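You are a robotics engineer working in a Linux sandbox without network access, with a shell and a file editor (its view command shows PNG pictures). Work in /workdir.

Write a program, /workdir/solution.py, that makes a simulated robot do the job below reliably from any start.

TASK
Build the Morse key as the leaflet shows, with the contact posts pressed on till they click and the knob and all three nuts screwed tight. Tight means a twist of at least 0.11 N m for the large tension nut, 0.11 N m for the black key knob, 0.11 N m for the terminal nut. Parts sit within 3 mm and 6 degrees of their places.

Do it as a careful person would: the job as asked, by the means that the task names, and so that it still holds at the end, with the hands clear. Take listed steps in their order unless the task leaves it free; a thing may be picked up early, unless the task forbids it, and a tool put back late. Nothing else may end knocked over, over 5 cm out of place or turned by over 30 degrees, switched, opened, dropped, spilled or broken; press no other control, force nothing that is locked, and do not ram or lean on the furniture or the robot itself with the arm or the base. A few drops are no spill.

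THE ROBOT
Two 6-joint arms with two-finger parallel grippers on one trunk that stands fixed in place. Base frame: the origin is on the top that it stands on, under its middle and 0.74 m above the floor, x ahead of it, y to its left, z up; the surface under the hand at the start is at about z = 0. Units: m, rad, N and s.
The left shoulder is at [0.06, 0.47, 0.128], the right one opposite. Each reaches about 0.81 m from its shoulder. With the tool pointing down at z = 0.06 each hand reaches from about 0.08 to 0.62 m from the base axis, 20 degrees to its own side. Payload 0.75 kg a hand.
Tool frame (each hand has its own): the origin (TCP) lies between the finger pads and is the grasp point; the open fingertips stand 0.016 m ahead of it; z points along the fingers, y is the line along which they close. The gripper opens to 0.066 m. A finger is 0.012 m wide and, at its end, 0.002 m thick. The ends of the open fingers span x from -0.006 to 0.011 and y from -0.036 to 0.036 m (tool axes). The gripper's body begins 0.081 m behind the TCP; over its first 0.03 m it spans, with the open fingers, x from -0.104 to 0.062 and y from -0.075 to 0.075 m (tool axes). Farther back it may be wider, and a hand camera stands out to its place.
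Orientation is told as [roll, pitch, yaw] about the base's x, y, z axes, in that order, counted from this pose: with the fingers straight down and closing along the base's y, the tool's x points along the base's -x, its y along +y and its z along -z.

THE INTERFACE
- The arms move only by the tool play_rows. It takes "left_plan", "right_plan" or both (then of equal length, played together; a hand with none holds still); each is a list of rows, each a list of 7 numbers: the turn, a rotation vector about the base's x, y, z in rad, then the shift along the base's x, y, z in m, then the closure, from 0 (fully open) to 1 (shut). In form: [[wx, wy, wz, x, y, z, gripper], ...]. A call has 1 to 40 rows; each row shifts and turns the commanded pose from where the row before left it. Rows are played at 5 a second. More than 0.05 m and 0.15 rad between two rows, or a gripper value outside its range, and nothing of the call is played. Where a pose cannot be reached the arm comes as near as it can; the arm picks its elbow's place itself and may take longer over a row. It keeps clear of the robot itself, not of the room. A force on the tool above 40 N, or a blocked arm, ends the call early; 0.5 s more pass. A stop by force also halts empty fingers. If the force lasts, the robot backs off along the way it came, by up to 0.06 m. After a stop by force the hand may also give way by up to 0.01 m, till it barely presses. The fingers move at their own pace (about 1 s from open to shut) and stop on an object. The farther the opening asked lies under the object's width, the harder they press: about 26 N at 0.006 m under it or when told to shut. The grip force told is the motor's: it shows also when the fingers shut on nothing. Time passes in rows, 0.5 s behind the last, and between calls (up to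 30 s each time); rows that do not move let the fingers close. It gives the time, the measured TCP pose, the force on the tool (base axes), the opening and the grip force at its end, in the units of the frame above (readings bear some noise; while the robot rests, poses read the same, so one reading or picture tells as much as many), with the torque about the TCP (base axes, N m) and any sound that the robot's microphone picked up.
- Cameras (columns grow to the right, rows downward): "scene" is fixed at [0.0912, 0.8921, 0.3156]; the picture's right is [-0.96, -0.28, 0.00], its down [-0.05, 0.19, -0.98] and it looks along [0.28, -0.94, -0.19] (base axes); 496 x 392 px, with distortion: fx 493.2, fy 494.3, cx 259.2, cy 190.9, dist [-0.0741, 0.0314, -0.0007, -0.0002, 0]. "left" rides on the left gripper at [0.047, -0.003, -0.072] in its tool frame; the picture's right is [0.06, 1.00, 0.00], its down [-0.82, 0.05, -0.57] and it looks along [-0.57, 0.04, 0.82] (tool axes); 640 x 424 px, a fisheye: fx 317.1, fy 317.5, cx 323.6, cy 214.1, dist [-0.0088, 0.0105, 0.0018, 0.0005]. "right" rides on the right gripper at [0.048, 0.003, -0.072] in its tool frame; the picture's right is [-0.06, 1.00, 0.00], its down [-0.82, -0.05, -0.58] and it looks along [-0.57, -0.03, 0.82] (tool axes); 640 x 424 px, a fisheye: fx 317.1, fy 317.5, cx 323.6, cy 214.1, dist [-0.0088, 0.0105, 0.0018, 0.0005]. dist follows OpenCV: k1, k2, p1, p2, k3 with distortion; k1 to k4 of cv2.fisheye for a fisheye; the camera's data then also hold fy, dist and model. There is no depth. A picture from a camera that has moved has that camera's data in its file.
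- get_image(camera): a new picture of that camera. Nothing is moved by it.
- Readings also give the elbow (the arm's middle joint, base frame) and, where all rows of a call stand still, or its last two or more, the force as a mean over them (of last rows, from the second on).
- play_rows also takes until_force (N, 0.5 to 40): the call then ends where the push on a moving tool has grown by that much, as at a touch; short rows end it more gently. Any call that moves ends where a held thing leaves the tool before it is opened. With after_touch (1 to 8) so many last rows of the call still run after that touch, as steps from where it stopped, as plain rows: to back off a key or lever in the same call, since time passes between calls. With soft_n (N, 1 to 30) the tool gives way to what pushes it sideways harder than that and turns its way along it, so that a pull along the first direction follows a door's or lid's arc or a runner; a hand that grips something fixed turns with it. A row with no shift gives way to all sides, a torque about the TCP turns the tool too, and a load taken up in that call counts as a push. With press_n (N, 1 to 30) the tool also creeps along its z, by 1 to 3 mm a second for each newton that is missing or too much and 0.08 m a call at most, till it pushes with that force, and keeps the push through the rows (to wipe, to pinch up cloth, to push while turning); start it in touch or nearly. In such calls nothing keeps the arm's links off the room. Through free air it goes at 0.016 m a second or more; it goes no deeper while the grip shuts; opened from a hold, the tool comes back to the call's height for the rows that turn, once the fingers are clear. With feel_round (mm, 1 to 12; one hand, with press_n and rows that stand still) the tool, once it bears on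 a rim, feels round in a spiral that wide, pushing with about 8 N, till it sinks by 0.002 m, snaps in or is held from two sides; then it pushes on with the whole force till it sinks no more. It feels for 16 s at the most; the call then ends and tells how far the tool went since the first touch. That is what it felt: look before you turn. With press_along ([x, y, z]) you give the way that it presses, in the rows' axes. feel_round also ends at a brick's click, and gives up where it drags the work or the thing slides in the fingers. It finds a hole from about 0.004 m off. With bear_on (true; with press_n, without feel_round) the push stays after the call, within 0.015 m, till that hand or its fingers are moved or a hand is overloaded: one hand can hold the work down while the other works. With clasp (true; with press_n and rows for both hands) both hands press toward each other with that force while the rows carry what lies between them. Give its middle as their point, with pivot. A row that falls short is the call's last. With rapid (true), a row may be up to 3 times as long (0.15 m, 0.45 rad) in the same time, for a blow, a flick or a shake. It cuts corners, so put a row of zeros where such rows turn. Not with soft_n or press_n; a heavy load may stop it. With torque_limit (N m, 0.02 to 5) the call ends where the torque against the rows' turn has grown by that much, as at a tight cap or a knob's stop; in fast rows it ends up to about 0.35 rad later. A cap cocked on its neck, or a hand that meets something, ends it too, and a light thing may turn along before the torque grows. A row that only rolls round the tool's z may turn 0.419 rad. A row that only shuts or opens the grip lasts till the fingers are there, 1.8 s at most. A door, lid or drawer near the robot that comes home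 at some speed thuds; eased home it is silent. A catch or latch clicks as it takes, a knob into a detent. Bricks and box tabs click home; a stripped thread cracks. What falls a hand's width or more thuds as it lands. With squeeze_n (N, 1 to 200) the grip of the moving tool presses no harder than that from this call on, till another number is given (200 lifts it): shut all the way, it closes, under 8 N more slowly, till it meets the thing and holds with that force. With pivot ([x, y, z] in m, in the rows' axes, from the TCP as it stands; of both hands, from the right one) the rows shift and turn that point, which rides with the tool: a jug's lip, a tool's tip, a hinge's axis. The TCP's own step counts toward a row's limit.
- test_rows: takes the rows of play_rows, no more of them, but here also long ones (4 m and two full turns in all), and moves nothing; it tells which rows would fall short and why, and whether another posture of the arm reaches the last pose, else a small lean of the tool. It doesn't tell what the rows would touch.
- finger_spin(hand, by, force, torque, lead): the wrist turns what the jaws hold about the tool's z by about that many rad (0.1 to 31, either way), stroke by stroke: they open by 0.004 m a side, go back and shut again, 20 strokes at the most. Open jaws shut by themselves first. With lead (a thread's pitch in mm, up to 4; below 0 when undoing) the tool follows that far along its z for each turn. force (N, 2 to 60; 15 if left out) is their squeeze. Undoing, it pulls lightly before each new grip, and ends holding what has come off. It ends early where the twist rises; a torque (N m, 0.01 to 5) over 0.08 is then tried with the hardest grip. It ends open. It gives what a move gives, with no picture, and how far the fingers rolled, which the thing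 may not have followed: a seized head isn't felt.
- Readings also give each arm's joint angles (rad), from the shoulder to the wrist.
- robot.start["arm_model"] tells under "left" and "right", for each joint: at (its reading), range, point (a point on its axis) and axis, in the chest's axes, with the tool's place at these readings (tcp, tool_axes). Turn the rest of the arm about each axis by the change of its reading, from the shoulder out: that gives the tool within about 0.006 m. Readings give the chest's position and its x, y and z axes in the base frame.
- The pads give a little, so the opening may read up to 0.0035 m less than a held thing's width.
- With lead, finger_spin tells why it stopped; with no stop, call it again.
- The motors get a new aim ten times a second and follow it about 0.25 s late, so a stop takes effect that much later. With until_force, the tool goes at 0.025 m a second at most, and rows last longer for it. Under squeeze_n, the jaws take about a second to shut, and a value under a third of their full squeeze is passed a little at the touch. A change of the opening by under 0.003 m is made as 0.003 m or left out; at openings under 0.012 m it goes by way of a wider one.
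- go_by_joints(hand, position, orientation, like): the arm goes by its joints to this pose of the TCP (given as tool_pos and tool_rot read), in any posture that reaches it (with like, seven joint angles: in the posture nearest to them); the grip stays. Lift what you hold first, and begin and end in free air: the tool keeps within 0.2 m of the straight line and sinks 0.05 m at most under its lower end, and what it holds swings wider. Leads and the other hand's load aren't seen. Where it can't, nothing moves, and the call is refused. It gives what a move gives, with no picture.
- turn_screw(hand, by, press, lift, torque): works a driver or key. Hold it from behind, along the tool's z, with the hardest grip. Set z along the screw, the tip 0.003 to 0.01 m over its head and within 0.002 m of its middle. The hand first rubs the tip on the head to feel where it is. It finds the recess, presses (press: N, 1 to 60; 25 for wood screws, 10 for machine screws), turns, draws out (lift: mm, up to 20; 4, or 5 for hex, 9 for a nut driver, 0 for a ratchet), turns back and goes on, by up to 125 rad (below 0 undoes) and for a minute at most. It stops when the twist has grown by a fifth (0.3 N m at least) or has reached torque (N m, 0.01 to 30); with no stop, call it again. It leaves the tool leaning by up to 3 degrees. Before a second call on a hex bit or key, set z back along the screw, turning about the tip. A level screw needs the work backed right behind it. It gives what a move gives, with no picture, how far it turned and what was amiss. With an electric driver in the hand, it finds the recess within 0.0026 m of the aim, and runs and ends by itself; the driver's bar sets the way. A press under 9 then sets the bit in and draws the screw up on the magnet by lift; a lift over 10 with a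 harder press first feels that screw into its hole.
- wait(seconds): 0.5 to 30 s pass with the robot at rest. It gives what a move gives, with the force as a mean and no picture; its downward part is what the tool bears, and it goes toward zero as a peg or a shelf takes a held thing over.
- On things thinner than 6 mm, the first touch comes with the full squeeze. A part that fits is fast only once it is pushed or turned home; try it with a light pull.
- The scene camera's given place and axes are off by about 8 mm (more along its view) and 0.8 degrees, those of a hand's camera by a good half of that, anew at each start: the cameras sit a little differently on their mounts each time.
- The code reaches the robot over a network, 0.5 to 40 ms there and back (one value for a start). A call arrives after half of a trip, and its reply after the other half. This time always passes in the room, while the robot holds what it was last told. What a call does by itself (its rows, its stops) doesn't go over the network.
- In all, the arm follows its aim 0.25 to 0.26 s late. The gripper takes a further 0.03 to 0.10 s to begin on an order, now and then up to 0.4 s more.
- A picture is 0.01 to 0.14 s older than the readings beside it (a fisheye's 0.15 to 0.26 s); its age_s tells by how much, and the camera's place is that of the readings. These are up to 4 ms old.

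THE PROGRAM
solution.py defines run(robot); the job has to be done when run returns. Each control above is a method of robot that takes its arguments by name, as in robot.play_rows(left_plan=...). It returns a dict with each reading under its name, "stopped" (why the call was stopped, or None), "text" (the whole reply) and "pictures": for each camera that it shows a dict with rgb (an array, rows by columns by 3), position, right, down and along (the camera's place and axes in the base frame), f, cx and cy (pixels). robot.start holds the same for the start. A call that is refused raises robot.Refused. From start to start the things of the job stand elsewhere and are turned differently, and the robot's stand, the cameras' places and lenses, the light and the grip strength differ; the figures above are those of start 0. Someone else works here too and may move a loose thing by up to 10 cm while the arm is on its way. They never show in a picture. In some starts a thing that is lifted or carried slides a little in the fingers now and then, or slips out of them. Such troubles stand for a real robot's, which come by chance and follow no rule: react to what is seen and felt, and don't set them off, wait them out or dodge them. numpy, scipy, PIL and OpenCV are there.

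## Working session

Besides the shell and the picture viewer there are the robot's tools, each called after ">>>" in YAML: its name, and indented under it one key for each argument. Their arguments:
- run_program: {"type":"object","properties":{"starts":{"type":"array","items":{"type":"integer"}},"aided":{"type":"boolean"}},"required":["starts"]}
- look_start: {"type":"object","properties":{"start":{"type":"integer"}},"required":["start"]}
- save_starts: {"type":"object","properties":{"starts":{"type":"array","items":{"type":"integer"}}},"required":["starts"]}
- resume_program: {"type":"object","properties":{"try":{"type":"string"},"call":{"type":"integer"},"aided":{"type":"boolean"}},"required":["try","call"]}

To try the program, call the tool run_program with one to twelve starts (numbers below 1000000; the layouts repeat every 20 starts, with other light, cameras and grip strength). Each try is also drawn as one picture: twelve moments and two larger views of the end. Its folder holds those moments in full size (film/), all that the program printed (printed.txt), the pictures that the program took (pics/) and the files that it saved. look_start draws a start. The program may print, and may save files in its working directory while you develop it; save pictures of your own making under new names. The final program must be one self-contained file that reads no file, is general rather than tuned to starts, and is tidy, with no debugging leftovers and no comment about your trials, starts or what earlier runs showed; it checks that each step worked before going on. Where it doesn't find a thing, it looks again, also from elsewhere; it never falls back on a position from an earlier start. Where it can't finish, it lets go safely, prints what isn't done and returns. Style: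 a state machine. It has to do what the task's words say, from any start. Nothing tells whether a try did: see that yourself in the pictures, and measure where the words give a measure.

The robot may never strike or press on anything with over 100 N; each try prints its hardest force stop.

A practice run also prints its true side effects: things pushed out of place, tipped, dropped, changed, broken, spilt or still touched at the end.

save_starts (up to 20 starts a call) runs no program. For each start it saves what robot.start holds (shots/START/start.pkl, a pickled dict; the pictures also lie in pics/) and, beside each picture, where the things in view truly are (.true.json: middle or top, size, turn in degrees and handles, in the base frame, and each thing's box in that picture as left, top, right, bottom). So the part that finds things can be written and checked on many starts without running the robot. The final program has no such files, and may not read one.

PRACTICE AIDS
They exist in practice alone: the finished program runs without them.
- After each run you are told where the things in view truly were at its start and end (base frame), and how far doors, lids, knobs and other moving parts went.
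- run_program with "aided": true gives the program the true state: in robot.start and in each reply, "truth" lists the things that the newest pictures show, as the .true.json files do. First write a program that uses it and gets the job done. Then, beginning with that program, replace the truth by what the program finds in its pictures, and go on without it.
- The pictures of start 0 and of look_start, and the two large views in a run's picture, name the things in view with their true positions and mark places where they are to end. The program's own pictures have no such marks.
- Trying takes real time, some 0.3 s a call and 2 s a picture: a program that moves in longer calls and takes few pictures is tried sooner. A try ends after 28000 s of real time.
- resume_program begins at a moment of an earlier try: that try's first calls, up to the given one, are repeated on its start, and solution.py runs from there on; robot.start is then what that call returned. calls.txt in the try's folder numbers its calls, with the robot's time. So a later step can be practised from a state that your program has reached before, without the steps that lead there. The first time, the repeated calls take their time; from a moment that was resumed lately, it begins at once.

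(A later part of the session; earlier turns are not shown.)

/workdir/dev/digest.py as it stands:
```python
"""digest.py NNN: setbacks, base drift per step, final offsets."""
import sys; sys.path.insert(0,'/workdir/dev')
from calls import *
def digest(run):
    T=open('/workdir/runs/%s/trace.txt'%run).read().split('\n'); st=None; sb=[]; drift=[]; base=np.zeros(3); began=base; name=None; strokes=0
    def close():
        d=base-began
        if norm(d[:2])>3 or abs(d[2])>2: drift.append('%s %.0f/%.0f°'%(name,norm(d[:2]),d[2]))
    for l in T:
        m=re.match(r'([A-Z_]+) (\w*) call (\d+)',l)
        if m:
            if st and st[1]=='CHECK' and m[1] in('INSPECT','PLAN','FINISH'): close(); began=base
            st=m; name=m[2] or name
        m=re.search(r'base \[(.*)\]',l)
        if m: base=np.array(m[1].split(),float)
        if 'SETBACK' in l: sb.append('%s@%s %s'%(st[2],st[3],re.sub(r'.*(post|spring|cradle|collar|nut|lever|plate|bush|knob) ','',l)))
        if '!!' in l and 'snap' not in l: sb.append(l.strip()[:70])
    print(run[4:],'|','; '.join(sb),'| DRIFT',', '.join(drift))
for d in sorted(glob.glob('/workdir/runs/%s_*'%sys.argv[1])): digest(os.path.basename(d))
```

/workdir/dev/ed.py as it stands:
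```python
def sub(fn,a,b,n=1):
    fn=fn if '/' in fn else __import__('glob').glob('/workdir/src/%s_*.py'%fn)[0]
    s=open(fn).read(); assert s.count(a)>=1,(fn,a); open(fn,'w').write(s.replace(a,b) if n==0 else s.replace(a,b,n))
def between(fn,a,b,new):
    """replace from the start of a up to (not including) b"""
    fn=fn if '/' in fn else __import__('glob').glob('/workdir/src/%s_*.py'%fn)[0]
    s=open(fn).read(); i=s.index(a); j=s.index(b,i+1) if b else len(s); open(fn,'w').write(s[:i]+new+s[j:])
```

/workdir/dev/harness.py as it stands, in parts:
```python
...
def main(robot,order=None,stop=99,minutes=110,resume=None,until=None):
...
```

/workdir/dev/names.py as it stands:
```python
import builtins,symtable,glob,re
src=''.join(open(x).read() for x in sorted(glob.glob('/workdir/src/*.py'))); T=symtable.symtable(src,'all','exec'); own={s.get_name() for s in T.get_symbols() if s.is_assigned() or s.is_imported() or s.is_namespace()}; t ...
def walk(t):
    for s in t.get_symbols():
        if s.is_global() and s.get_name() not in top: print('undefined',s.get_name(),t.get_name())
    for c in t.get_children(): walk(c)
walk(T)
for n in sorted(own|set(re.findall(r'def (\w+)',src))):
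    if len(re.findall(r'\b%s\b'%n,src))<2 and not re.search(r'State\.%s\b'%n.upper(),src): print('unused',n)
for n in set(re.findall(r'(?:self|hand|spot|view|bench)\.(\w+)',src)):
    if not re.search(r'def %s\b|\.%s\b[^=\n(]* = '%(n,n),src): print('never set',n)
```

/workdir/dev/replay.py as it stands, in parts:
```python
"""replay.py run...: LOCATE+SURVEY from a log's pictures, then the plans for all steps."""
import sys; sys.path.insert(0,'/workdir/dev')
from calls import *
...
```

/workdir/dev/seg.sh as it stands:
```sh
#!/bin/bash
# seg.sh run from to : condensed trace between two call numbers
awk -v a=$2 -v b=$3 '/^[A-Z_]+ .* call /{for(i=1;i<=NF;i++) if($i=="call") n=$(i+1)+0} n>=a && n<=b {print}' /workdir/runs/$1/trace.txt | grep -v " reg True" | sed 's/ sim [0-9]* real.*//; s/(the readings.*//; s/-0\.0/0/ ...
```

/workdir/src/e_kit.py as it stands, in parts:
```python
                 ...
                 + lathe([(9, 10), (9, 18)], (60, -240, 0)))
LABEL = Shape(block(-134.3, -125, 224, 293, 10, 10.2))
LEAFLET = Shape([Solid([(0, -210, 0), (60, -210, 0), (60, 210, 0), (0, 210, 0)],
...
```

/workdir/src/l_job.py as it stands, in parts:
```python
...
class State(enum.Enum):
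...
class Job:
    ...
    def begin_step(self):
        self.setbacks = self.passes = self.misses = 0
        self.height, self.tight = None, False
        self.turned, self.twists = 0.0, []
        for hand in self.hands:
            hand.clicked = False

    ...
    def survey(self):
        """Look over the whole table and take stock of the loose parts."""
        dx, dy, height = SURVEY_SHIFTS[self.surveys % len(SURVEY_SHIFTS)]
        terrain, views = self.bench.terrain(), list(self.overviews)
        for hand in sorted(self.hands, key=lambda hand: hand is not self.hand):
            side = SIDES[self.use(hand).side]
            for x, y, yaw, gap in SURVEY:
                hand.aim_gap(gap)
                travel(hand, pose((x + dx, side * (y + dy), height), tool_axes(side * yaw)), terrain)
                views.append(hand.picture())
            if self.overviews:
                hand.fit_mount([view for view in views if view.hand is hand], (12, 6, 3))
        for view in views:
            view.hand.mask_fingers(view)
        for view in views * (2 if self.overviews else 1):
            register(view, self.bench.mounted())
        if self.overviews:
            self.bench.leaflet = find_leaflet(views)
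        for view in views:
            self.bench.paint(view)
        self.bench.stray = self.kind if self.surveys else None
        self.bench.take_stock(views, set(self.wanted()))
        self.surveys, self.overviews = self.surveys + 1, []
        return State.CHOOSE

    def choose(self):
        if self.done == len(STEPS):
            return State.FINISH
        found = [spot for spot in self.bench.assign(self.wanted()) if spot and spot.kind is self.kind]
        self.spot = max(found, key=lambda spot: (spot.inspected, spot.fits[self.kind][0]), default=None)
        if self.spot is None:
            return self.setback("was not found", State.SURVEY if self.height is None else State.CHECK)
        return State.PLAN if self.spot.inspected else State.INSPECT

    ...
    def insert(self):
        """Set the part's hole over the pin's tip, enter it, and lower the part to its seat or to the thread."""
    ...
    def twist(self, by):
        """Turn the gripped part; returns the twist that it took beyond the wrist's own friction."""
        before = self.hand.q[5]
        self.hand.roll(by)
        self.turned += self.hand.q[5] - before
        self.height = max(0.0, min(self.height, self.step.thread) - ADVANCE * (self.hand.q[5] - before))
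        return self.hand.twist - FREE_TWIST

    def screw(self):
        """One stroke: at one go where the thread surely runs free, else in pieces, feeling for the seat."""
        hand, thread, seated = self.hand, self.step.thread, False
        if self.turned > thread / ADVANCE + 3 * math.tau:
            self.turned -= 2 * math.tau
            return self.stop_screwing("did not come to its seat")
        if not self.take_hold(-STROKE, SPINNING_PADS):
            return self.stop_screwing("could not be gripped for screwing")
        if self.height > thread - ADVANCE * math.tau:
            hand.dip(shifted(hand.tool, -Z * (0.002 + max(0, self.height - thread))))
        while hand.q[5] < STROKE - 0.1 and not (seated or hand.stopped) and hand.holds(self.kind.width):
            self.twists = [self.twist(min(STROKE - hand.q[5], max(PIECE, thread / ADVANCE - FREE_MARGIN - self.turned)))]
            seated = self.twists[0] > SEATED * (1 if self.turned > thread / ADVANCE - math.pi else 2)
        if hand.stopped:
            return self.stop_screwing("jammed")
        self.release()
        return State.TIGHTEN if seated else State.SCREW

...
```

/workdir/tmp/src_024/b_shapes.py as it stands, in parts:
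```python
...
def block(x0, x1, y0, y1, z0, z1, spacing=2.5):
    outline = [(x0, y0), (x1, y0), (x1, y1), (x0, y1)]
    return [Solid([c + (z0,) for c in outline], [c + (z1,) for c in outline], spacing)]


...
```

```bash
cd /workdir; cat > /tmp/e.py <<'E'
import sys; sys.path.insert(0,'/workdir/dev')
from ed import *
sub('l','''            self.twists = [self.twist(min(STROKE - hand.q[5], max(PIECE, thread / ADVANCE - FREE_MARGIN - self.turned)))]
            seated = self.twists[0] > SEATED * (1 if self.turned > thread / ADVANCE - math.pi else 2)
''','''            to_go = thread / ADVANCE - self.turned
            self.twists = [self.twist(min(STROKE - hand.q[5], max(PIECE, to_go - FREE_MARGIN)))]
            seated = self.twists[0] > (SEATED if to_go < math.pi else 2 * SEATED)
''')
E
python /tmp/e.py; ls -d runs/02[2-4]* | tr '\n' ' '; df -h /workdir | tail -1; (time python dev/replay.py $(ls -d runs/024* | xargs -n1 basename) 2>&1 | grep -E "extra|MISSING|BAD|spots" | cut -c1-150)
```

```text
runs/022_start1 runs/022_start2 runs/023_start21 runs/023_start22 runs/023_start23 runs/023_start24 runs/023_start25 runs/023_start26 runs/023_start27 runs/023_start28 runs/023_start29 runs/023_start30 runs/023_start31 runs/023_start32 runs/024_start33 runs/024_start34 runs/024_start35 runs/024_start36 runs/024_start37 runs/024_start38 runs/024_start39 runs/024_start40 runs/024_start46 runs/024_start47 runs/024_start48 runs/024_start50 /dev/vda        252G  5.7G   76G   8% /
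024_start33 13 spots 1 robot [-316 -28]
024_start34 13 spots 1 robot [-365 16]
024_start35 14 spots 1 robot [-317 67]
   extra cradle 0.51 [-79 439 7]
   nut    [56 326] t89 Lstand 12.8(0,-35>54n)@-28,90 Rfit 0.0(0,0>0)  BAD terminal nut [-0.6 -0.4  1.3] tilt 89/180
024_start36 13 spots 1 robot [-317 68]
024_start37 14 spots 1 robot [-316 20]
   extra bush 0.74 [-135 236 17]
024_start38 13 spots 1 robot [-317 123]
   spring [-159 109] t0 Rfit 1.0(0,0>0)  BAD coil spring [0.9 0.6 3.9] tilt 0/90
   lever  [-46 -149] t27 Rfit 5.7(27,1>0n)  BAD brass key lever [-0.9 -2.3 -3. ] tilt 27/31
024_start39 13 spots 1 robot [-316 -26]
024_start40 13 spots 1 robot [-367 -30]
   post   [166 -40] t142 Rlay 19.1(0,34>-17)@-45,-90 Lstand 10.4(0,-42>48)@28,90 Lfit 0.3(0,6>6)  BAD contact post [2.9 1.1 2.8] tilt 142/90
024_start46 13 spots 1 robot [-313 69]
024_start47 13 spots 1 robot [-371 -28]
024_start48 14 spots 1 robot [-315 -30]
   extra spring 0.58 [-135 247 17]
024_start50 13 spots 1 robot [-366 -29]
real	6m3.370s
user	6m2.785s
sys	0m0.207s
```

```bash
cd /workdir; cat > /tmp/e.py <<'E'
import sys; sys.path.insert(0,'/workdir/dev')
from ed import *
sub('e',"block(-134.3, -125, 224, 293, 10, 10.2)","block(-135, -124.5, 223.5, 293.5, 10, 10.2)")
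sub('l',"self.setbacks = self.passes = self.misses = 0","self.setbacks = self.setbacks_at_survey = self.passes = self.misses = 0")
sub('l',"self.surveys, self.overviews = self.surveys + 1, []","self.surveys, self.overviews, self.setbacks_at_survey = self.surveys + 1, [], self.setbacks")
sub('l','''            return State.FINISH
        found =''','''            return State.FINISH
        if self.setbacks >= self.setbacks_at_survey + 4 and self.height is None:
            return State.SURVEY
        found =''')
E
python /tmp/e.py; (python dev/replay.py 024_start37 > tmp/r1.txt & python dev/replay.py 024_start48 > tmp/r2.txt; wait); cat tmp/r1.txt tmp/r2.txt | cut -c1-150; for s in 38:95:112 50:96:113 48:229:250 37:675:695 39:835:855 40:125:150; do IFS=: read a b c <<< $s; echo == $a; dev/seg.sh 024_start$a $b $c | grep -E "INSPECT|PICK" | cut -c1-400; done
```

```text
024_start37 13 spots 1 robot [-316 20]
   post   [102 -70] t89 Rlay 18.3(0,0>0)@50,-81 Rstand 9.8(0,-42>48)@28,-90 Rfit 0.1(0,0>0) 
   passes 16
024_start48 13 spots 1 robot [-315 -30]
   post   [161 77] t89 Llay 23.9(0,-20>0E)@36,155 Lstand 10.4(0,-36>54)@112,210 Lfit 0.0(0,0>0) 
   tnut   [-155 54] t89 Llay 18.1(0,-6>-6)@-89,86 Lstand 9.5(0,48>-42)@-84,90 Lfit 0.0(0,0>0) 
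   passes 18
== 38
== 50
INSPECT post call 108: review False post 0.76 spring 0.65 nut 0.65 bush 0.52 [103.1 -119.7 17.0] t90 d133 true [20 -94 17] t90 y-114; SETBACK the contact post was not found;
== 48
INSPECT spring call 245: review False spring 0.89 post 0.73 nut 0.52 [-125.2 245.9 20.0] t0 d29 true [-114 164 20] t0 y145; SETBACK the coil spring was not found;
== 37
== 39
INSPECT lever call 851: review False lever 1.07 tnut 0.49 cradle 0.30 [-33.4 -131.5 22.0] t0 d44 true [-80 -112 22] t0 y-42; SETBACK the brass key lever was not found;
== 40
INSPECT spring call 134: review True spring 1.03 [74.7 273.3 20.0] t0 d-167 true [74 273 20] t0 y-106;
PICK spring call 138: confirm 1.02 [74.6 272.6 19.9] t0 d-26 by [-0.1 -0.7 -0.1] true [74 273 20] t0 y-106; settle 3 [-0.2 -0.2 -0.3 0.6 -0.3 0.7]; grip 0 24.5; SETBACK the coil spring could not be gripped;
INSPECT spring call 147: review False spring 1.03 [74.7 273.3 20.0] t0 d-167 true [0 244 20] t0 y-110; SETBACK the coil spring was not found;
```

```bash
cd /workdir; cat > solution.py <<'E'
import sys; sys.path.insert(0,'/workdir/dev')
from harness import *
def run(robot): main(robot)
E
rm -f tmp/halt; python dev/names.py; rm -rf tmp/src_027; cp -r src tmp/src_027
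```

```text
unused run
never set CORNER
never set SIZE
```

>>> run_program:
  starts: [41,45,52,53,54,57,58,59,60,67,68,70]
  aided: true

```text
start 41: the program ran to its end; ended at 1528 s after 1073 calls; force stops 0; side effects: none; picture: runs/027_start41/film.png
truly, at the start (base frame, m): brass bearing cradle middle [0.438, 0.136, 0.027], turned 74.0 degrees; coil spring middle [0.297, -0.236, 0.02], turned 11.0 degrees; brass key lever middle [0.388, -0.361, 0.022], turned -32.0 degrees; white bush middle [0.165, -0.109, 0.007], turned 104.0 degrees; brown finger plate middle [0.38, -0.31, 0.02], turned -90.0 degrees; green collar middle [0.398, 0.213, 0.015], turned -169.0 degrees; red collar middle [0.199, -0.28, 0.015], turned -31.0 degrees; contact post middle [0.433, -0.002, 0.017], turned -95.0 degrees; contact post middle [0.472, 0.018, 0.007], turned -135.0 degrees; large tension nut middle [0.292, -0.185, 0.017], turned 28.0 degrees; black key knob middle [0.29, -0.31, 0.024], turned -90.0 degrees; terminal nut middle [0.193, -0.031, 0.017], turned -147.0 degrees; terminal nut middle [0.217, 0.188, 0.017], turned 117.0 degrees; morse key base middle [0.32, -0.07, 0.043], turned -90.0 degrees; beige job board middle [0.32, -0.07, 0.012], turned -90.0 degrees; morse key leaflet middle [0.589, -0.074, 0.133], turned -90.0 degrees
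truly, at the end (base frame, m): brass bearing cradle middle [0.331, -0.079, 0.045], turned -95.0 degrees; coil spring middle [0.304, -0.077, 0.038], turned -62.0 degrees; brass key lever middle [0.309, -0.076, 0.06], turned -96.0 degrees; white bush middle [0.303, -0.076, 0.062], turned -153.0 degrees; brown finger plate middle [0.248, -0.069, 0.06], turned -77.0 degrees; green collar middle [0.379, -0.045, 0.035], turned -47.0 degrees; red collar middle [0.372, -0.121, 0.035], turned -36.0 degrees; contact post middle [0.367, -0.082, 0.038], turned -176.0 degrees; contact post middle [0.276, -0.074, 0.038], turned 113.0 degrees; large tension nut middle [0.303, -0.076, 0.072], turned -44.0 degrees; black key knob middle [0.248, -0.069, 0.076], turned -122.0 degrees; terminal nut middle [0.372, -0.121, 0.046], turned 155.0 degrees; terminal nut middle [0.379, -0.045, 0.046], turned 106.0 degrees; duster middle [0.302, 0.401, 0.018], its own corners [[0.232, 0.376, 0.001], [0.18, 0.428, 0.007], [0.45, 0.406, 0.001], [0.328, 0.286, 0.001]], 28% lying open; morse key base middle [0.317, -0.078, 0.043], turned -95.0 degrees; beige job board middle [0.32, -0.07, 0.012], turned -90.0 degrees
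The terminal nut is tight: 0.24 N m after 6.1 turns.
The terminal nut is tight: 0.21 N m after 6.2 turns.
The large tension nut is tight: 0.24 N m after 6.2 turns.
The black key knob is tight: 0.33 N m after 6.2 turns.
The Morse key is built.
end done 13 END sim 1528 real 3525 cpu 123 mem 210

start 45: the program ran to its end; ended at 1570 s after 1156 calls; force stops 0; side effects: none; picture: runs/027_start45/film.png
truly, at the start (base frame, m): brass bearing cradle middle [0.379, 0.148, 0.027], turned 62.0 degrees; coil spring middle [0.303, 0.133, 0.02], turned -58.0 degrees; brass key lever middle [0.312, -0.245, 0.03], turned -90.0 degrees; white bush middle [0.277, 0.2, 0.014], turned -74.0 degrees; brown finger plate middle [0.38, -0.31, 0.02], turned -90.0 degrees; green collar middle [0.281, 0.066, 0.015], turned -95.0 degrees; red collar middle [0.157, -0.148, 0.005], turned 160.0 degrees; contact post middle [0.469, -0.191, 0.01], turned 12.0 degrees; contact post middle [0.491, -0.128, 0.007], turned -22.0 degrees; large tension nut middle [0.184, -0.059, 0.017], turned 28.0 degrees; black key knob middle [0.445, -0.315, 0.024], turned 16.0 degrees; terminal nut middle [0.233, 0.075, 0.017], turned 87.0 degrees; terminal nut middle [0.216, -0.1, 0.017], turned -61.0 degrees; morse key base middle [0.32, -0.07, 0.043], turned -90.0 degrees; beige job board middle [0.32, -0.07, 0.012], turned -90.0 degrees; duster middle [0.302, 0.401, 0.018], its own corners [[0.232, 0.376, 0.001], [0.18, 0.428, 0.007], [0.45, 0.407, 0.001], [0.328, 0.286, 0.001]], 28% lying open
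truly, at the end (base frame, m): brass bearing cradle middle [0.332, -0.081, 0.045], turned -95.0 degrees; coil spring middle [0.305, -0.079, 0.038], turned -77.0 degrees; brass key lever middle [0.31, -0.08, 0.06], turned -96.0 degrees; white bush middle [0.304, -0.079, 0.062], turned 121.0 degrees; brown finger plate middle [0.249, -0.074, 0.06], turned -77.0 degrees; green collar middle [0.38, -0.048, 0.035], turned -109.0 degrees; red collar middle [0.372, -0.123, 0.035], turned 122.0 degrees; contact post middle [0.368, -0.085, 0.038], turned 33.0 degrees; contact post middle [0.276, -0.076, 0.038], turned -99.0 degrees; large tension nut middle [0.304, -0.079, 0.072], turned 29.0 degrees; black key knob middle [0.249, -0.074, 0.076], turned 9.0 degrees; terminal nut middle [0.372, -0.123, 0.046], turned 26.0 degrees; terminal nut middle [0.38, -0.047, 0.046], turned -44.0 degrees; duster middle [0.302, 0.401, 0.018], its own corners [[0.232, 0.376, 0.001], [0.18, 0.428, 0.007], [0.45, 0.407, 0.001], [0.328, 0.286, 0.001]], 28% lying open; morse key base middle [0.318, -0.08, 0.043], turned -95.0 degrees; beige job board middle [0.32, -0.07, 0.012], turned -90.0 degrees
The terminal nut is tight: 0.23 N m after 6.2 turns.
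The terminal nut is tight: 0.16 N m after 6.1 turns.
The large tension nut is tight: 0.19 N m after 6.2 turns.
The black key knob is tight: 0.29 N m after 6.1 turns.
The Morse key is built.
end done 13 END sim 1570 real 3651 cpu 79 mem 210

start 52: the program ran to its end; ended at 1521 s after 1084 calls; force stops 0; side effects: none; picture: runs/027_start52/film.png
truly, at the start (base frame, m): brass bearing cradle middle [0.494, 0.026, 0.027], turned -177.0 degrees; coil spring middle [0.335, 0.413, 0.006], turned -6.0 degrees; brass key lever middle [0.362, -0.095, 0.03], turned -90.0 degrees; white bush middle [0.321, 0.286, 0.014], turned 126.0 degrees; brown finger plate middle [0.43, -0.16, 0.02], turned -90.0 degrees; green collar middle [0.422, 0.392, 0.007], turned 139.0 degrees; red collar middle [0.271, -0.064, 0.015], turned -4.0 degrees; contact post middle [0.407, 0.192, 0.017], turned 0.0 degrees; contact post middle [0.446, 0.155, 0.017], turned -43.0 degrees; large tension nut middle [0.502, -0.166, 0.017], turned -90.0 degrees; black key knob middle [0.534, -0.237, 0.014], turned 7.0 degrees; terminal nut middle [0.286, 0.276, 0.017], turned -160.0 degrees; terminal nut middle [0.232, 0.269, 0.017], turned 165.0 degrees; morse key base middle [0.37, 0.08, 0.043], turned -90.0 degrees; beige job board middle [0.37, 0.08, 0.012], turned -90.0 degrees; morse key leaflet middle [0.635, 0.08, 0.133], turned -90.0 degrees
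truly, at the end (base frame, m): brass bearing cradle middle [0.375, 0.093, 0.045], turned -91.0 degrees; coil spring middle [0.345, 0.093, 0.038], turned -132.0 degrees; brass key lever middle [0.353, 0.094, 0.06], turned -92.0 degrees; white bush middle [0.346, 0.094, 0.062], turned 95.0 degrees; brown finger plate middle [0.291, 0.096, 0.06], turned -72.0 degrees; green collar middle [0.419, 0.13, 0.035], turned -110.0 degrees; red collar middle [0.418, 0.055, 0.035], turned 16.0 degrees; contact post middle [0.411, 0.092, 0.038], turned -142.0 degrees; contact post middle [0.319, 0.094, 0.038], turned 65.0 degrees; large tension nut middle [0.347, 0.094, 0.072], turned -48.0 degrees; black key knob middle [0.291, 0.096, 0.076], turned -168.0 degrees; terminal nut middle [0.419, 0.13, 0.046], turned 168.0 degrees; terminal nut middle [0.418, 0.054, 0.046], turned 144.0 degrees; duster middle [0.352, 0.551, 0.018], its own corners [[0.282, 0.526, 0.001], [0.23, 0.578, 0.007], [0.5, 0.557, 0.001], [0.378, 0.436, 0.001]], 28% lying open; morse key base middle [0.361, 0.093, 0.043], turned -91.0 degrees; beige job board middle [0.37, 0.081, 0.012], turned -90.0 degrees
The terminal nut is tight: 0.20 N m after 6.1 turns.
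The terminal nut is tight: 0.19 N m after 6.0 turns.
The large tension nut is tight: 0.30 N m after 6.2 turns.
The black key knob is tight: 0.24 N m after 6.1 turns.
The Morse key is built.
end done 13 END sim 1522 real 3562 cpu 72 mem 210

start 53: the program ran to its end; ended at 1446 s after 1068 calls; force stops 0; side effects: none; picture: runs/027_start53/film.png
truly, at the start (base frame, m): brass bearing cradle middle [0.372, 0.209, 0.027], turned -11.0 degrees; coil spring middle [0.293, -0.055, 0.02], turned -20.0 degrees; brass key lever middle [0.285, -0.104, 0.022], turned 87.0 degrees; white bush middle [0.315, 0.278, 0.014], turned 141.0 degrees; brown finger plate middle [0.38, -0.21, 0.02], turned -90.0 degrees; green collar middle [0.205, 0.194, 0.015], turned 173.0 degrees; red collar middle [0.17, -0.072, 0.005], turned 35.0 degrees; contact post middle [0.368, -0.045, 0.017], turned -56.0 degrees; contact post middle [0.472, 0.176, 0.01], turned -4.0 degrees; large tension nut middle [0.283, -0.23, 0.017], turned 85.0 degrees; black key knob middle [0.445, -0.231, 0.024], turned 156.0 degrees; terminal nut middle [0.191, 0.054, 0.017], turned 176.0 degrees; terminal nut middle [0.218, 0.095, 0.017], turned 69.0 degrees; morse key base middle [0.32, 0.03, 0.043], turned -90.0 degrees; beige job board middle [0.32, 0.03, 0.012], turned -90.0 degrees; morse key leaflet middle [0.592, 0.05, 0.133], turned -90.0 degrees
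truly, at the end (base frame, m): brass bearing cradle middle [0.326, 0.023, 0.045], turned 93.0 degrees; coil spring middle [0.297, 0.022, 0.038], turned 63.0 degrees; brass key lever middle [0.304, 0.022, 0.06], turned -87.0 degrees; white bush middle [0.298, 0.021, 0.062], turned 120.0 degrees; brown finger plate middle [0.242, 0.019, 0.06], turned -79.0 degrees; green collar middle [0.368, 0.063, 0.035], turned -170.0 degrees; red collar middle [0.372, -0.013, 0.035], turned 98.0 degrees; contact post middle [0.27, 0.02, 0.038], turned -93.0 degrees; contact post middle [0.362, 0.025, 0.038], turned -166.0 degrees; large tension nut middle [0.298, 0.022, 0.072], turned 19.0 degrees; black key knob middle [0.242, 0.019, 0.076], turned 133.0 degrees; terminal nut middle [0.372, -0.013, 0.046], turned 119.0 degrees; terminal nut middle [0.368, 0.063, 0.046], turned 52.0 degrees; duster middle [0.302, 0.501, 0.018], its own corners [[0.232, 0.476, 0.001], [0.18, 0.528, 0.007], [0.45, 0.507, 0.001], [0.328, 0.386, 0.001]], 28% lying open; morse key base middle [0.312, 0.022, 0.043], turned -87.0 degrees; beige job board middle [0.32, 0.03, 0.012], turned -90.0 degrees
The terminal nut is tight: 0.20 N m after 6.2 turns.
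The terminal nut is tight: 0.22 N m after 6.2 turns.
The large tension nut is tight: 0.30 N m after 6.2 turns.
The black key knob is tight: 0.38 N m after 6.2 turns.
The Morse key is built.
end done 13 END sim 1446 real 3354 cpu 86 mem 210

start 54: the program ran to its end; ended at 1359 s after 1056 calls; force stops 0; side effects: none; picture: runs/027_start54/film.png
truly, at the start (base frame, m): brass bearing cradle middle [0.476, 0.12, 0.027], turned 89.0 degrees; coil spring middle [0.462, 0.222, 0.02], turned 37.0 degrees; brass key lever middle [0.443, -0.305, 0.022], turned 127.0 degrees; white bush middle [0.33, 0.112, 0.014], turned 167.0 degrees; brown finger plate middle [0.43, -0.26, 0.02], turned -90.0 degrees; green collar middle [0.292, 0.125, 0.015], turned -19.0 degrees; red collar middle [0.284, -0.149, 0.015], turned -2.0 degrees; contact post middle [0.447, -0.112, 0.017], turned -133.0 degrees; contact post middle [0.505, 0.036, 0.017], turned -90.0 degrees; large tension nut middle [0.222, -0.044, 0.01], turned -52.0 degrees; black key knob middle [0.382, -0.162, 0.024], turned -158.0 degrees; terminal nut middle [0.321, 0.258, 0.017], turned -14.0 degrees; terminal nut middle [0.262, 0.028, 0.017], turned -107.0 degrees; morse key base middle [0.37, -0.02, 0.043], turned -90.0 degrees; beige job board middle [0.37, -0.02, 0.012], turned -90.0 degrees; morse key leaflet middle [0.642, 0.005, 0.133], turned -91.0 degrees
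truly, at the end (base frame, m): brass bearing cradle middle [0.38, -0.031, 0.045], turned 88.0 degrees; coil spring middle [0.352, -0.03, 0.038], turned 48.0 degrees; brass key lever middle [0.358, -0.03, 0.06], turned -93.0 degrees; white bush middle [0.352, -0.031, 0.062], turned 166.0 degrees; brown finger plate middle [0.296, -0.027, 0.06], turned -75.0 degrees; green collar middle [0.425, 0.006, 0.035], turned -9.0 degrees; red collar middle [0.424, -0.07, 0.035], turned -18.0 degrees; contact post middle [0.416, -0.032, 0.038], turned 114.0 degrees; contact post middle [0.324, -0.03, 0.038], turned -117.0 degrees; large tension nut middle [0.352, -0.031, 0.072], turned 29.0 degrees; black key knob middle [0.296, -0.027, 0.076], turned 171.0 degrees; terminal nut middle [0.423, -0.07, 0.046], turned -11.0 degrees; terminal nut middle [0.425, 0.006, 0.046], turned -135.0 degrees; duster middle [0.352, 0.451, 0.018], its own corners [[0.282, 0.426, 0.001], [0.23, 0.478, 0.007], [0.5, 0.456, 0.001], [0.378, 0.336, 0.001]], 28% lying open; morse key base middle [0.366, -0.031, 0.043], turned -91.0 degrees
The terminal nut is tight: 0.23 N m after 6.4 turns.
The terminal nut is tight: 0.16 N m after 6.3 turns.
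The large tension nut is tight: 0.26 N m after 6.2 turns.
The black key knob is tight: 0.32 N m after 6.2 turns.
The Morse key is built.
end done 13 END sim 1359 real 3244 cpu 67 mem 210

start 57: the program ran to its end; ended at 1399 s after 1035 calls; force stops 0; side effects: none; picture: runs/027_start57/film.png
truly, at the start (base frame, m): brass bearing cradle middle [0.409, 0.148, 0.027], turned 100.0 degrees; coil spring middle [0.29, 0.179, 0.02], turned 131.0 degrees; brass key lever middle [0.312, -0.195, 0.03], turned -90.0 degrees; white bush middle [0.192, 0.216, 0.014], turned -102.0 degrees; brown finger plate middle [0.38, -0.26, 0.02], turned -90.0 degrees; green collar middle [0.33, 0.187, 0.015], turned 19.0 degrees; red collar middle [0.224, -0.285, 0.015], turned 66.0 degrees; contact post middle [0.422, -0.089, 0.017], turned -15.0 degrees; contact post middle [0.453, 0.028, 0.017], turned -99.0 degrees; large tension nut middle [0.312, -0.246, 0.017], turned 102.0 degrees; black key knob middle [0.171, -0.065, 0.014], turned 168.0 degrees; terminal nut middle [0.252, 0.211, 0.017], turned -150.0 degrees; terminal nut middle [0.447, 0.222, 0.017], turned 176.0 degrees; morse key base middle [0.32, -0.02, 0.043], turned -90.0 degrees; beige job board middle [0.32, -0.02, 0.012], turned -90.0 degrees; morse key leaflet middle [0.592, -0.046, 0.133], turned -90.0 degrees
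truly, at the end (base frame, m): brass bearing cradle middle [0.328, -0.019, 0.045], turned 91.0 degrees; coil spring middle [0.3, -0.02, 0.038], turned -83.0 degrees; brass key lever middle [0.306, -0.019, 0.06], turned -91.0 degrees; white bush middle [0.3, -0.02, 0.062], turned -121.0 degrees; brown finger plate middle [0.245, -0.018, 0.06], turned -70.0 degrees; green collar middle [0.372, 0.02, 0.035], turned 17.0 degrees; red collar middle [0.373, -0.056, 0.035], turned 69.0 degrees; contact post middle [0.272, -0.02, 0.038], turned 104.0 degrees; contact post middle [0.364, -0.018, 0.038], turned -6.0 degrees; large tension nut middle [0.3, -0.02, 0.072], turned 61.0 degrees; black key knob middle [0.244, -0.018, 0.077], turned 128.0 degrees; terminal nut middle [0.373, -0.056, 0.046], turned 134.0 degrees; terminal nut middle [0.372, 0.02, 0.046], turned 121.0 degrees; duster middle [0.302, 0.451, 0.018], its own corners [[0.232, 0.426, 0.001], [0.18, 0.478, 0.007], [0.45, 0.456, 0.001], [0.328, 0.336, 0.001]], 28% lying open; morse key base middle [0.314, -0.019, 0.043], turned -89.0 degrees; beige job board middle [0.32, -0.02, 0.012], turned -90.0 degrees
The terminal nut is tight: 0.22 N m after 6.2 turns.
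The terminal nut is tight: 0.18 N m after 6.2 turns.
The large tension nut is tight: 0.17 N m after 6.2 turns.
The black key knob is tight: 0.32 N m after 6.1 turns.
The Morse key is built.
end done 13 END sim 1399 real 3286 cpu 92 mem 210

start 58: the program ran to its end; ended at 1648 s after 1233 calls; force stops 0; side effects: none; picture: runs/027_start58/film.png
truly, at the start (base frame, m): brass bearing cradle middle [0.356, -0.213, 0.027], turned 9.0 degrees; coil spring middle [0.16, -0.012, 0.006], turned 90.0 degrees; brass key lever middle [0.275, -0.264, 0.026], turned 88.0 degrees; white bush middle [0.365, 0.124, 0.014], turned -126.0 degrees; brown finger plate middle [0.38, -0.36, 0.02], turned -90.0 degrees; green collar middle [0.318, 0.104, 0.015], turned 85.0 degrees; red collar middle [0.183, -0.182, 0.015], turned 14.0 degrees; contact post middle [0.45, 0.031, 0.017], turned 130.0 degrees; contact post middle [0.442, -0.021, 0.017], turned -153.0 degrees; large tension nut middle [0.395, -0.413, 0.017], turned 75.0 degrees; black key knob middle [0.312, -0.321, 0.024], turned -93.0 degrees; terminal nut middle [0.156, 0.107, 0.007], turned 11.0 degrees; terminal nut middle [0.187, -0.063, 0.017], turned -27.0 degrees; morse key base middle [0.32, -0.12, 0.043], turned -90.0 degrees; beige job board middle [0.32, -0.12, 0.012], turned -90.0 degrees; morse key leaflet middle [0.582, -0.115, 0.133], turned -90.0 degrees
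truly, at the end (base frame, m): brass bearing cradle middle [0.333, -0.124, 0.045], turned -91.0 degrees; coil spring middle [0.304, -0.123, 0.038], turned 22.0 degrees; brass key lever middle [0.311, -0.124, 0.06], turned -91.0 degrees; white bush middle [0.304, -0.124, 0.062], turned -141.0 degrees; brown finger plate middle [0.249, -0.122, 0.06], turned -61.0 degrees; green collar middle [0.377, -0.087, 0.035], turned -54.0 degrees; red collar middle [0.376, -0.163, 0.035], turned 116.0 degrees; contact post middle [0.369, -0.125, 0.038], turned 165.0 degrees; contact post middle [0.277, -0.123, 0.038], turned 68.0 degrees; large tension nut middle [0.305, -0.124, 0.072], turned 78.0 degrees; black key knob middle [0.249, -0.122, 0.077], turned -123.0 degrees; terminal nut middle [0.377, -0.087, 0.046], turned -150.0 degrees; terminal nut middle [0.376, -0.163, 0.046], turned -69.0 degrees; duster middle [0.302, 0.351, 0.018], its own corners [[0.232, 0.326, 0.001], [0.18, 0.378, 0.007], [0.45, 0.357, 0.001], [0.328, 0.236, 0.001]], 28% lying open; morse key base middle [0.319, -0.124, 0.043], turned -91.0 degrees; beige job board middle [0.32, -0.12, 0.012], turned -90.0 degrees
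The terminal nut is tight: 0.17 N m after 6.1 turns.
The terminal nut is tight: 0.17 N m after 6.7 turns.
The large tension nut is tight: 0.17 N m after 6.2 turns.
The black key knob is tight: 0.32 N m after 6.2 turns.
The Morse key is built.
end done 13 END sim 1648 real 3822 cpu 105 mem 210

start 59: the program ran to its end; ended at 1289 s after 950 calls; force stops 0; side effects: none; picture: runs/027_start59/film.png
truly, at the start (base frame, m): brass bearing cradle middle [0.42, 0.206, 0.027], turned -108.0 degrees; coil spring middle [0.209, 0.074, 0.02], turned 115.0 degrees; brass key lever middle [0.286, -0.1, 0.022], turned -46.0 degrees; white bush middle [0.196, 0.244, 0.014], turned 82.0 degrees; brown finger plate middle [0.38, -0.21, 0.02], turned -90.0 degrees; green collar middle [0.233, 0.293, 0.015], turned -118.0 degrees; red collar middle [0.248, -0.284, 0.007], turned -19.0 degrees; contact post middle [0.381, -0.044, 0.017], turned 113.0 degrees; contact post middle [0.339, 0.114, 0.017], turned 177.0 degrees; large tension nut middle [0.212, -0.006, 0.017], turned 10.0 degrees; black key knob middle [0.435, -0.252, 0.024], turned 179.0 degrees; terminal nut middle [0.304, 0.168, 0.017], turned 148.0 degrees; terminal nut middle [0.319, 0.266, 0.017], turned 92.0 degrees; morse key base middle [0.32, 0.03, 0.043], turned -90.0 degrees; beige job board middle [0.32, 0.03, 0.012], turned -90.0 degrees; duster middle [0.302, 0.501, 0.018], its own corners [[0.232, 0.476, 0.001], [0.18, 0.528, 0.007], [0.45, 0.507, 0.001], [0.328, 0.386, 0.001]], 28% lying open
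truly, at the end (base frame, m): brass bearing cradle middle [0.33, 0.027, 0.045], turned -90.0 degrees; coil spring middle [0.302, 0.027, 0.038], turned 167.0 degrees; brass key lever middle [0.308, 0.027, 0.06], turned -90.0 degrees; white bush middle [0.301, 0.028, 0.062], turned 83.0 degrees; brown finger plate middle [0.246, 0.027, 0.06], turned -82.0 degrees; green collar middle [0.374, 0.065, 0.035], turned -127.0 degrees; red collar middle [0.374, -0.011, 0.035], turned 127.0 degrees; contact post middle [0.274, 0.028, 0.038], turned -110.0 degrees; contact post middle [0.366, 0.027, 0.038], turned 50.0 degrees; large tension nut middle [0.302, 0.028, 0.072], turned 12.0 degrees; black key knob middle [0.246, 0.026, 0.076], turned 154.0 degrees; terminal nut middle [0.374, 0.065, 0.046], turned 134.0 degrees; terminal nut middle [0.374, -0.011, 0.046], turned 32.0 degrees; duster middle [0.302, 0.501, 0.018], its own corners [[0.232, 0.476, 0.001], [0.18, 0.528, 0.007], [0.45, 0.507, 0.001], [0.328, 0.386, 0.001]], 28% lying open; morse key base middle [0.316, 0.028, 0.043], turned -90.0 degrees; beige job board middle [0.32, 0.03, 0.012], turned -90.0 degrees
The terminal nut is tight: 0.17 N m after 6.1 turns.
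The terminal nut is tight: 0.17 N m after 6.1 turns.
The large tension nut is tight: 0.32 N m after 6.2 turns.
The black key knob is tight: 0.38 N m after 6.2 turns.
The Morse key is built.
end done 13 END sim 1289 real 3146 cpu 65 mem 210

start 60: the program ran to its end; ended at 1342 s after 1013 calls; force stops 0; side effects: none; picture: runs/027_start60/film.png
truly, at the start (base frame, m): brass bearing cradle middle [0.495, 0.172, 0.027], turned -175.0 degrees; coil spring middle [0.444, 0.303, 0.02], turned -106.0 degrees; brass key lever middle [0.475, -0.275, 0.021], turned -14.0 degrees; white bush middle [0.288, 0.225, 0.014], turned -96.0 degrees; brown finger plate middle [0.43, -0.21, 0.02], turned -90.0 degrees; green collar middle [0.325, 0.31, 0.015], turned 23.0 degrees; red collar middle [0.254, -0.087, 0.015], turned -18.0 degrees; contact post middle [0.407, 0.203, 0.017], turned -119.0 degrees; contact post middle [0.533, -0.01, 0.007], turned -57.0 degrees; large tension nut middle [0.342, 0.116, 0.017], turned -87.0 degrees; black key knob middle [0.346, -0.111, 0.024], turned 8.0 degrees; terminal nut middle [0.254, 0.148, 0.017], turned 58.0 degrees; terminal nut middle [0.286, 0.304, 0.017], turned 135.0 degrees; morse key base middle [0.37, 0.03, 0.043], turned -90.0 degrees; beige job board middle [0.37, 0.03, 0.012], turned -90.0 degrees; duster middle [0.352, 0.501, 0.018], its own corners [[0.282, 0.476, 0.001], [0.23, 0.528, 0.007], [0.5, 0.507, 0.001], [0.378, 0.386, 0.001]], 28% lying open
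truly, at the end (base frame, m): brass bearing cradle middle [0.381, 0.041, 0.045], turned -92.0 degrees; coil spring middle [0.353, 0.042, 0.038], turned -159.0 degrees; brass key lever middle [0.359, 0.042, 0.06], turned -94.0 degrees; white bush middle [0.354, 0.041, 0.062], turned -112.0 degrees; brown finger plate middle [0.298, 0.045, 0.06], turned -82.0 degrees; green collar middle [0.427, 0.077, 0.035], turned 91.0 degrees; red collar middle [0.424, 0.001, 0.035], turned -40.0 degrees; contact post middle [0.325, 0.043, 0.038], turned 68.0 degrees; contact post middle [0.417, 0.039, 0.038], turned 31.0 degrees; large tension nut middle [0.353, 0.042, 0.072], turned -142.0 degrees; black key knob middle [0.297, 0.046, 0.077], turned -23.0 degrees; terminal nut middle [0.427, 0.077, 0.046], turned 41.0 degrees; terminal nut middle [0.424, 0.001, 0.046], turned 139.0 degrees; duster middle [0.352, 0.501, 0.018], its own corners [[0.282, 0.476, 0.001], [0.23, 0.528, 0.007], [0.5, 0.507, 0.001], [0.378, 0.386, 0.001]], 28% lying open; morse key base middle [0.367, 0.041, 0.043], turned -92.0 degrees; beige job board middle [0.37, 0.03, 0.012], turned -90.0 degrees
The terminal nut is tight: 0.16 N m after 6.1 turns.
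The terminal nut is tight: 0.23 N m after 6.4 turns.
The terminal nut is tight: 0.18 N m after 6.1 turns.
The large tension nut is tight: 0.19 N m after 6.1 turns.
The black key knob is tight: 0.27 N m after 6.1 turns.
The Morse key is built.
end done 13 END sim 1342 real 3189 cpu 62 mem 210

start 67: the program ran to its end; ended at 1321 s after 988 calls; force stops 0; side effects: none; picture: runs/027_start67/film.png
truly, at the start (base frame, m): brass bearing cradle middle [0.476, 0.083, 0.027], turned 95.0 degrees; coil spring middle [0.252, -0.008, 0.02], turned 149.0 degrees; brass key lever middle [0.362, -0.145, 0.03], turned -90.0 degrees; white bush middle [0.295, 0.31, 0.014], turned 143.0 degrees; brown finger plate middle [0.43, -0.21, 0.02], turned -90.0 degrees; green collar middle [0.251, 0.277, 0.015], turned 86.0 degrees; red collar middle [0.251, -0.177, 0.015], turned 123.0 degrees; contact post middle [0.425, 0.203, 0.017], turned -40.0 degrees; contact post middle [0.504, -0.075, 0.017], turned -152.0 degrees; large tension nut middle [0.433, -0.265, 0.017], turned -128.0 degrees; black key knob middle [0.368, -0.207, 0.024], turned 177.0 degrees; terminal nut middle [0.353, 0.25, 0.017], turned -165.0 degrees; terminal nut middle [0.374, 0.285, 0.017], turned -4.0 degrees; morse key base middle [0.37, 0.03, 0.043], turned -90.0 degrees; beige job board middle [0.37, 0.03, 0.012], turned -90.0 degrees; morse key leaflet middle [0.643, 0.026, 0.133], turned -88.0 degrees
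truly, at the end (base frame, m): brass bearing cradle middle [0.381, 0.043, 0.045], turned 95.0 degrees; coil spring middle [0.353, 0.039, 0.038], turned -168.0 degrees; brass key lever middle [0.359, 0.04, 0.06], turned -86.0 degrees; white bush middle [0.354, 0.04, 0.062], turned 112.0 degrees; brown finger plate middle [0.298, 0.036, 0.06], turned -77.0 degrees; red collar middle [0.428, 0.009, 0.035], turned 109.0 degrees; contact post middle [0.326, 0.038, 0.038], turned -86.0 degrees; contact post middle [0.417, 0.046, 0.038], turned -136.0 degrees; large tension nut middle [0.353, 0.04, 0.072], turned -134.0 degrees; black key knob middle [0.298, 0.036, 0.076], turned 160.0 degrees; terminal nut middle [0.428, 0.009, 0.046], turned 113.0 degrees; terminal nut middle [0.422, 0.084, 0.046], turned -54.0 degrees; duster middle [0.352, 0.501, 0.018], its own corners [[0.282, 0.476, 0.001], [0.23, 0.528, 0.007], [0.5, 0.507, 0.001], [0.378, 0.386, 0.001]], 28% lying open; morse key base middle [0.367, 0.042, 0.043], turned -85.0 degrees; beige job board middle [0.37, 0.031, 0.012], turned -90.0 degrees
The terminal nut is tight: 0.18 N m after 6.1 turns.
The terminal nut is tight: 0.21 N m after 6.1 turns.
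The large tension nut is tight: 0.24 N m after 6.1 turns.
The black key knob is tight: 0.32 N m after 6.1 turns.
The Morse key is built.
end done 13 END sim 1321 real 3131 cpu 77 mem 210

start 68: the program ran to its end; ended at 1309 s after 949 calls; force stops 0; side effects: none; picture: runs/027_start68/film.png
truly, at the start (base frame, m): brass bearing cradle middle [0.421, 0.159, 0.027], turned -20.0 degrees; coil spring middle [0.195, 0.275, 0.02], turned 150.0 degrees; brass key lever middle [0.312, -0.145, 0.03], turned -90.0 degrees; white bush middle [0.272, 0.258, 0.014], turned -26.0 degrees; brown finger plate middle [0.38, -0.21, 0.02], turned -90.0 degrees; green collar middle [0.392, 0.34, 0.005], turned 176.0 degrees; red collar middle [0.226, -0.212, 0.015], turned -76.0 degrees; contact post middle [0.478, 0.106, 0.007], turned 3.0 degrees; contact post middle [0.415, -0.142, 0.017], turned -42.0 degrees; large tension nut middle [0.165, 0.084, 0.01], turned -81.0 degrees; black key knob middle [0.286, -0.241, 0.024], turned 75.0 degrees; terminal nut middle [0.323, 0.142, 0.017], turned -30.0 degrees; terminal nut middle [0.276, -0.097, 0.017], turned 144.0 degrees; morse key base middle [0.32, 0.03, 0.043], turned -90.0 degrees; beige job board middle [0.32, 0.03, 0.012], turned -90.0 degrees; morse key leaflet middle [0.587, -0.006, 0.133], turned -90.0 degrees
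truly, at the end (base frame, m): brass bearing cradle middle [0.33, 0.028, 0.045], turned 89.0 degrees; coil spring middle [0.302, 0.029, 0.038], turned -179.0 degrees; brass key lever middle [0.309, 0.027, 0.06], turned -91.0 degrees; white bush middle [0.302, 0.029, 0.062], turned -22.0 degrees; brown finger plate middle [0.247, 0.028, 0.06], turned -72.0 degrees; green collar middle [0.375, 0.066, 0.035], turned -153.0 degrees; red collar middle [0.374, -0.01, 0.035], turned -69.0 degrees; contact post middle [0.274, 0.029, 0.038], turned 141.0 degrees; contact post middle [0.366, 0.028, 0.038], turned -5.0 degrees; large tension nut middle [0.302, 0.029, 0.072], turned -139.0 degrees; black key knob middle [0.247, 0.028, 0.076], turned 40.0 degrees; terminal nut middle [0.374, -0.01, 0.046], turned -55.0 degrees; terminal nut middle [0.375, 0.066, 0.046], turned 126.0 degrees; duster middle [0.302, 0.501, 0.018], its own corners [[0.232, 0.476, 0.001], [0.18, 0.528, 0.007], [0.45, 0.506, 0.001], [0.328, 0.386, 0.001]], 28% lying open; morse key base middle [0.316, 0.029, 0.043], turned -91.0 degrees; beige job board middle [0.32, 0.03, 0.012], turned -90.0 degrees
The terminal nut is tight: 0.19 N m after 6.2 turns.
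The terminal nut is tight: 0.17 N m after 6.2 turns.
The large tension nut is tight: 0.23 N m after 6.1 turns.
The black key knob is tight: 0.32 N m after 6.1 turns.
The Morse key is built.
end done 13 END sim 1309 real 3125 cpu 64 mem 211

start 70: the program ran to its end; ended at 1544 s after 1176 calls; force stops 0; side effects: none; picture: runs/027_start70/film.png
truly, at the start (base frame, m): brass bearing cradle middle [0.396, 0.216, 0.027], turned -90.0 degrees; coil spring middle [0.252, 0.148, 0.02], turned -53.0 degrees; brass key lever middle [0.469, -0.28, 0.02], turned 55.0 degrees; white bush middle [0.257, 0.084, 0.014], turned -96.0 degrees; brown finger plate middle [0.43, -0.21, 0.02], turned -90.0 degrees; green collar middle [0.356, 0.112, 0.015], turned -123.0 degrees; red collar middle [0.218, -0.039, 0.007], turned 90.0 degrees; contact post middle [0.473, -0.089, 0.017], turned 134.0 degrees; contact post middle [0.474, 0.041, 0.017], turned 58.0 degrees; large tension nut middle [0.35, -0.086, 0.017], turned -117.0 degrees; black key knob middle [0.359, -0.212, 0.024], turned 120.0 degrees; terminal nut middle [0.345, 0.186, 0.017], turned 108.0 degrees; terminal nut middle [0.305, 0.309, 0.017], turned 71.0 degrees; morse key base middle [0.37, 0.03, 0.043], turned -90.0 degrees; beige job board middle [0.37, 0.03, 0.012], turned -90.0 degrees; duster middle [0.352, 0.501, 0.018], its own corners [[0.282, 0.476, 0.001], [0.23, 0.528, 0.007], [0.5, 0.507, 0.001], [0.378, 0.386, 0.001]], 28% lying open
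truly, at the end (base frame, m): brass bearing cradle middle [0.382, 0.04, 0.045], turned -82.0 degrees; coil spring middle [0.354, 0.037, 0.038], turned -4.0 degrees; brass key lever middle [0.361, 0.036, 0.06], turned -81.0 degrees; white bush middle [0.354, 0.036, 0.062], turned -79.0 degrees; brown finger plate middle [0.3, 0.027, 0.06], turned -60.0 degrees; red collar middle [0.431, 0.009, 0.035], turned 25.0 degrees; contact post middle [0.327, 0.032, 0.038], turned -148.0 degrees; contact post middle [0.418, 0.045, 0.038], turned 93.0 degrees; large tension nut middle [0.354, 0.036, 0.072], turned -172.0 degrees; black key knob middle [0.299, 0.027, 0.077], turned 91.0 degrees; terminal nut middle [0.431, 0.008, 0.046], turned 103.0 degrees; terminal nut middle [0.42, 0.084, 0.046], turned 22.0 degrees; duster middle [0.352, 0.501, 0.018], its own corners [[0.282, 0.476, 0.001], [0.23, 0.528, 0.007], [0.5, 0.507, 0.001], [0.378, 0.386, 0.001]], 28% lying open; morse key base middle [0.368, 0.038, 0.043], turned -82.0 degrees; beige job board middle [0.369, 0.031, 0.012], turned -90.0 degrees
The terminal nut is tight: 0.13 N m after 6.6 turns.
The terminal nut is tight: 0.17 N m after 6.1 turns.
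The large tension nut is tight: 0.20 N m after 6.1 turns.
The black key knob is tight: 0.28 N m after 6.2 turns.
The Morse key is built.
end done 13 END sim 1544 real 3523 cpu 75 mem 209
```

```bash
cd /workdir; python dev/digest.py 027 2>&1 | cut -c1-420; python dev/tight.py 027 | cut -c1-260 | grep -A4 -E "start(60|70|58|45|54)"
```

```text
start41 | post@112 was not found; spring@204 slid in the fingers; spring@206 slid in the fingers; spring@208 slid in the fingers; spring@210 slid in the fingers | DRIFT nut 6/-4°
start45 | post@108 did not click; post@192 did not click; !!765 stopped in row 3 (right hand): the held thing left the tool; the; tnut@765 slipped from the fingers; knob@985 was not found | DRIFT nut 4/-3°, nut 7/-4°
start52 | post@96 did not click; post@168 did not click; lever@662 could not be gripped | DRIFT red 3/-0°, nut 5/4°, tnut 7/-3°, knob 3/-3°
start53 | post@86 did not click; post@180 did not click; cradle@235 was not where it had been seen; cradle@237 was not found | DRIFT nut 5/-3°, nut 4/2°, tnut 6/3°
start54 | !!409 stopped in row 2 (right hand): the held thing left the tool; the; nut@389 jammed | DRIFT nut 3/-2°, nut 4/-2°, tnut 5/3°
start57 | post@159 did not click; spring@175 was not found | DRIFT nut 5/3°
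start58 | post@100 did not click; post@114 was not found; red@312 slid in the fingers; red@314 slid in the fingers | DRIFT 
start59 |  | DRIFT nut 3/-3°, nut 4/2°, knob 3/1°
start60 | post@84 did not click; spring@177 slid in the fingers; !!459 stopped in row 2 (left hand): the held thing left the tool; the  | DRIFT nut 6/2°, nut 4/2°, tnut 9/-4°
start67 | post@150 did not click | DRIFT nut 5/4°, nut 5/3°, tnut 4/-2°
start68 | post@43 slid in the fingers; post@133 slid in the fingers; plate@608 slid in the fingers | DRIFT nut 3/-3°, knob 3/0°
start70 | post@90 did not click; post@107 was not found; post@192 did not click; nut@392 could not be gripped for screwing | DRIFT nut 5/3°, nut 5/4°
027_start45
   nut 5 2 0 1 4 -2 -1 -1 2 5 33 <-103> 7 <+1> 21 <+3>
   nut 8 3 7 1 5 0 9 7 5 11 <-124> 20 <+22> 20 <+7>
   tnut 1 6 8 -1 7 6 1 4 1 12 <-122> 14 <+23> 19 <+23> 27 <+22>
   knob 3 1 1 5 6 4 -1 0 -1 8 28 <-103> 37 <+18>
--
027_start54
   nut 7 26 <+20> 9 <+1> 28 <+2>
   nut 4 1 2 0 2 2 3 4 7 8 17 <-100> 19 <+12> 17 <-0> 16 <+13> 21 <+0>
   tnut 5 4 4 4 6 5 6 7 6 10 21 <-99> 27 <+21> 33 <+21>
   knob -4 2 4 0 3 2 3 2 1 9 12 <-103> 27 <+22> 45 <+13>
--
027_start58
   nut 11 7 0 2 -1 3 -1 1 4 17 <-124> 12 <+9> 26 <+4>
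   nut 6 4 5 0 0 -1 -2 2 9 9 21 <-103> 10 <-0> 14 <+4> 3 <-0> 4 <+0> 8 <-0> 6 <+1> 13 <-0> 20 <+0> 5 <+0> 14 <+1> 21 <+0>
   tnut 1 2 8 7 8 -2 7 12 <-169> 0 <+23> 9 <+23> 19 <+21> 16 <+7> 23 <+22>
   knob 2 11 0 3 2 3 2 1 4 11 17 <-103> 31 <+22> 41 <+22>
--
027_start60
   nut 6 2 7 5 4 1 5 5 6 18 <-124> 22 <+12> 13 <+1> <+0> <+0> 6 23 <+2> 1 <+0> 12 <-0> 30 <+1>
   nut 4 1 6 7 5 1 0 6 10 18 <-123> 26 <+12> 9 <-0>
   tnut 4 5 4 5 6 5 6 6 10 12 <-124> 19 <+22> 27 <+23>
   knob 5 8 3 8 5 7 5 6 3 3 20 <-102> 41 <+21>
--
027_start70
   nut 11 9 7 5 1 2 4 5 6 17 <-127> 13 <+7> 17 <+1> 14 <+21> 12 <-0> 10 <+1> 7 <-0> 12 <-0> 3 <-0> 9 <+0>
   nut 6 6 4 2 5 2 -1 2 6 23 <-125> 12 <+2> 20 <+4>
   tnut 6 6 2 8 1 5 2 4 5 12 <-123> 21 <+23> 28 <+22>
   knob 7 4 2 6 5 6 6 4 3 5 15 <-102> 32 <+22> 31 <+15>
```

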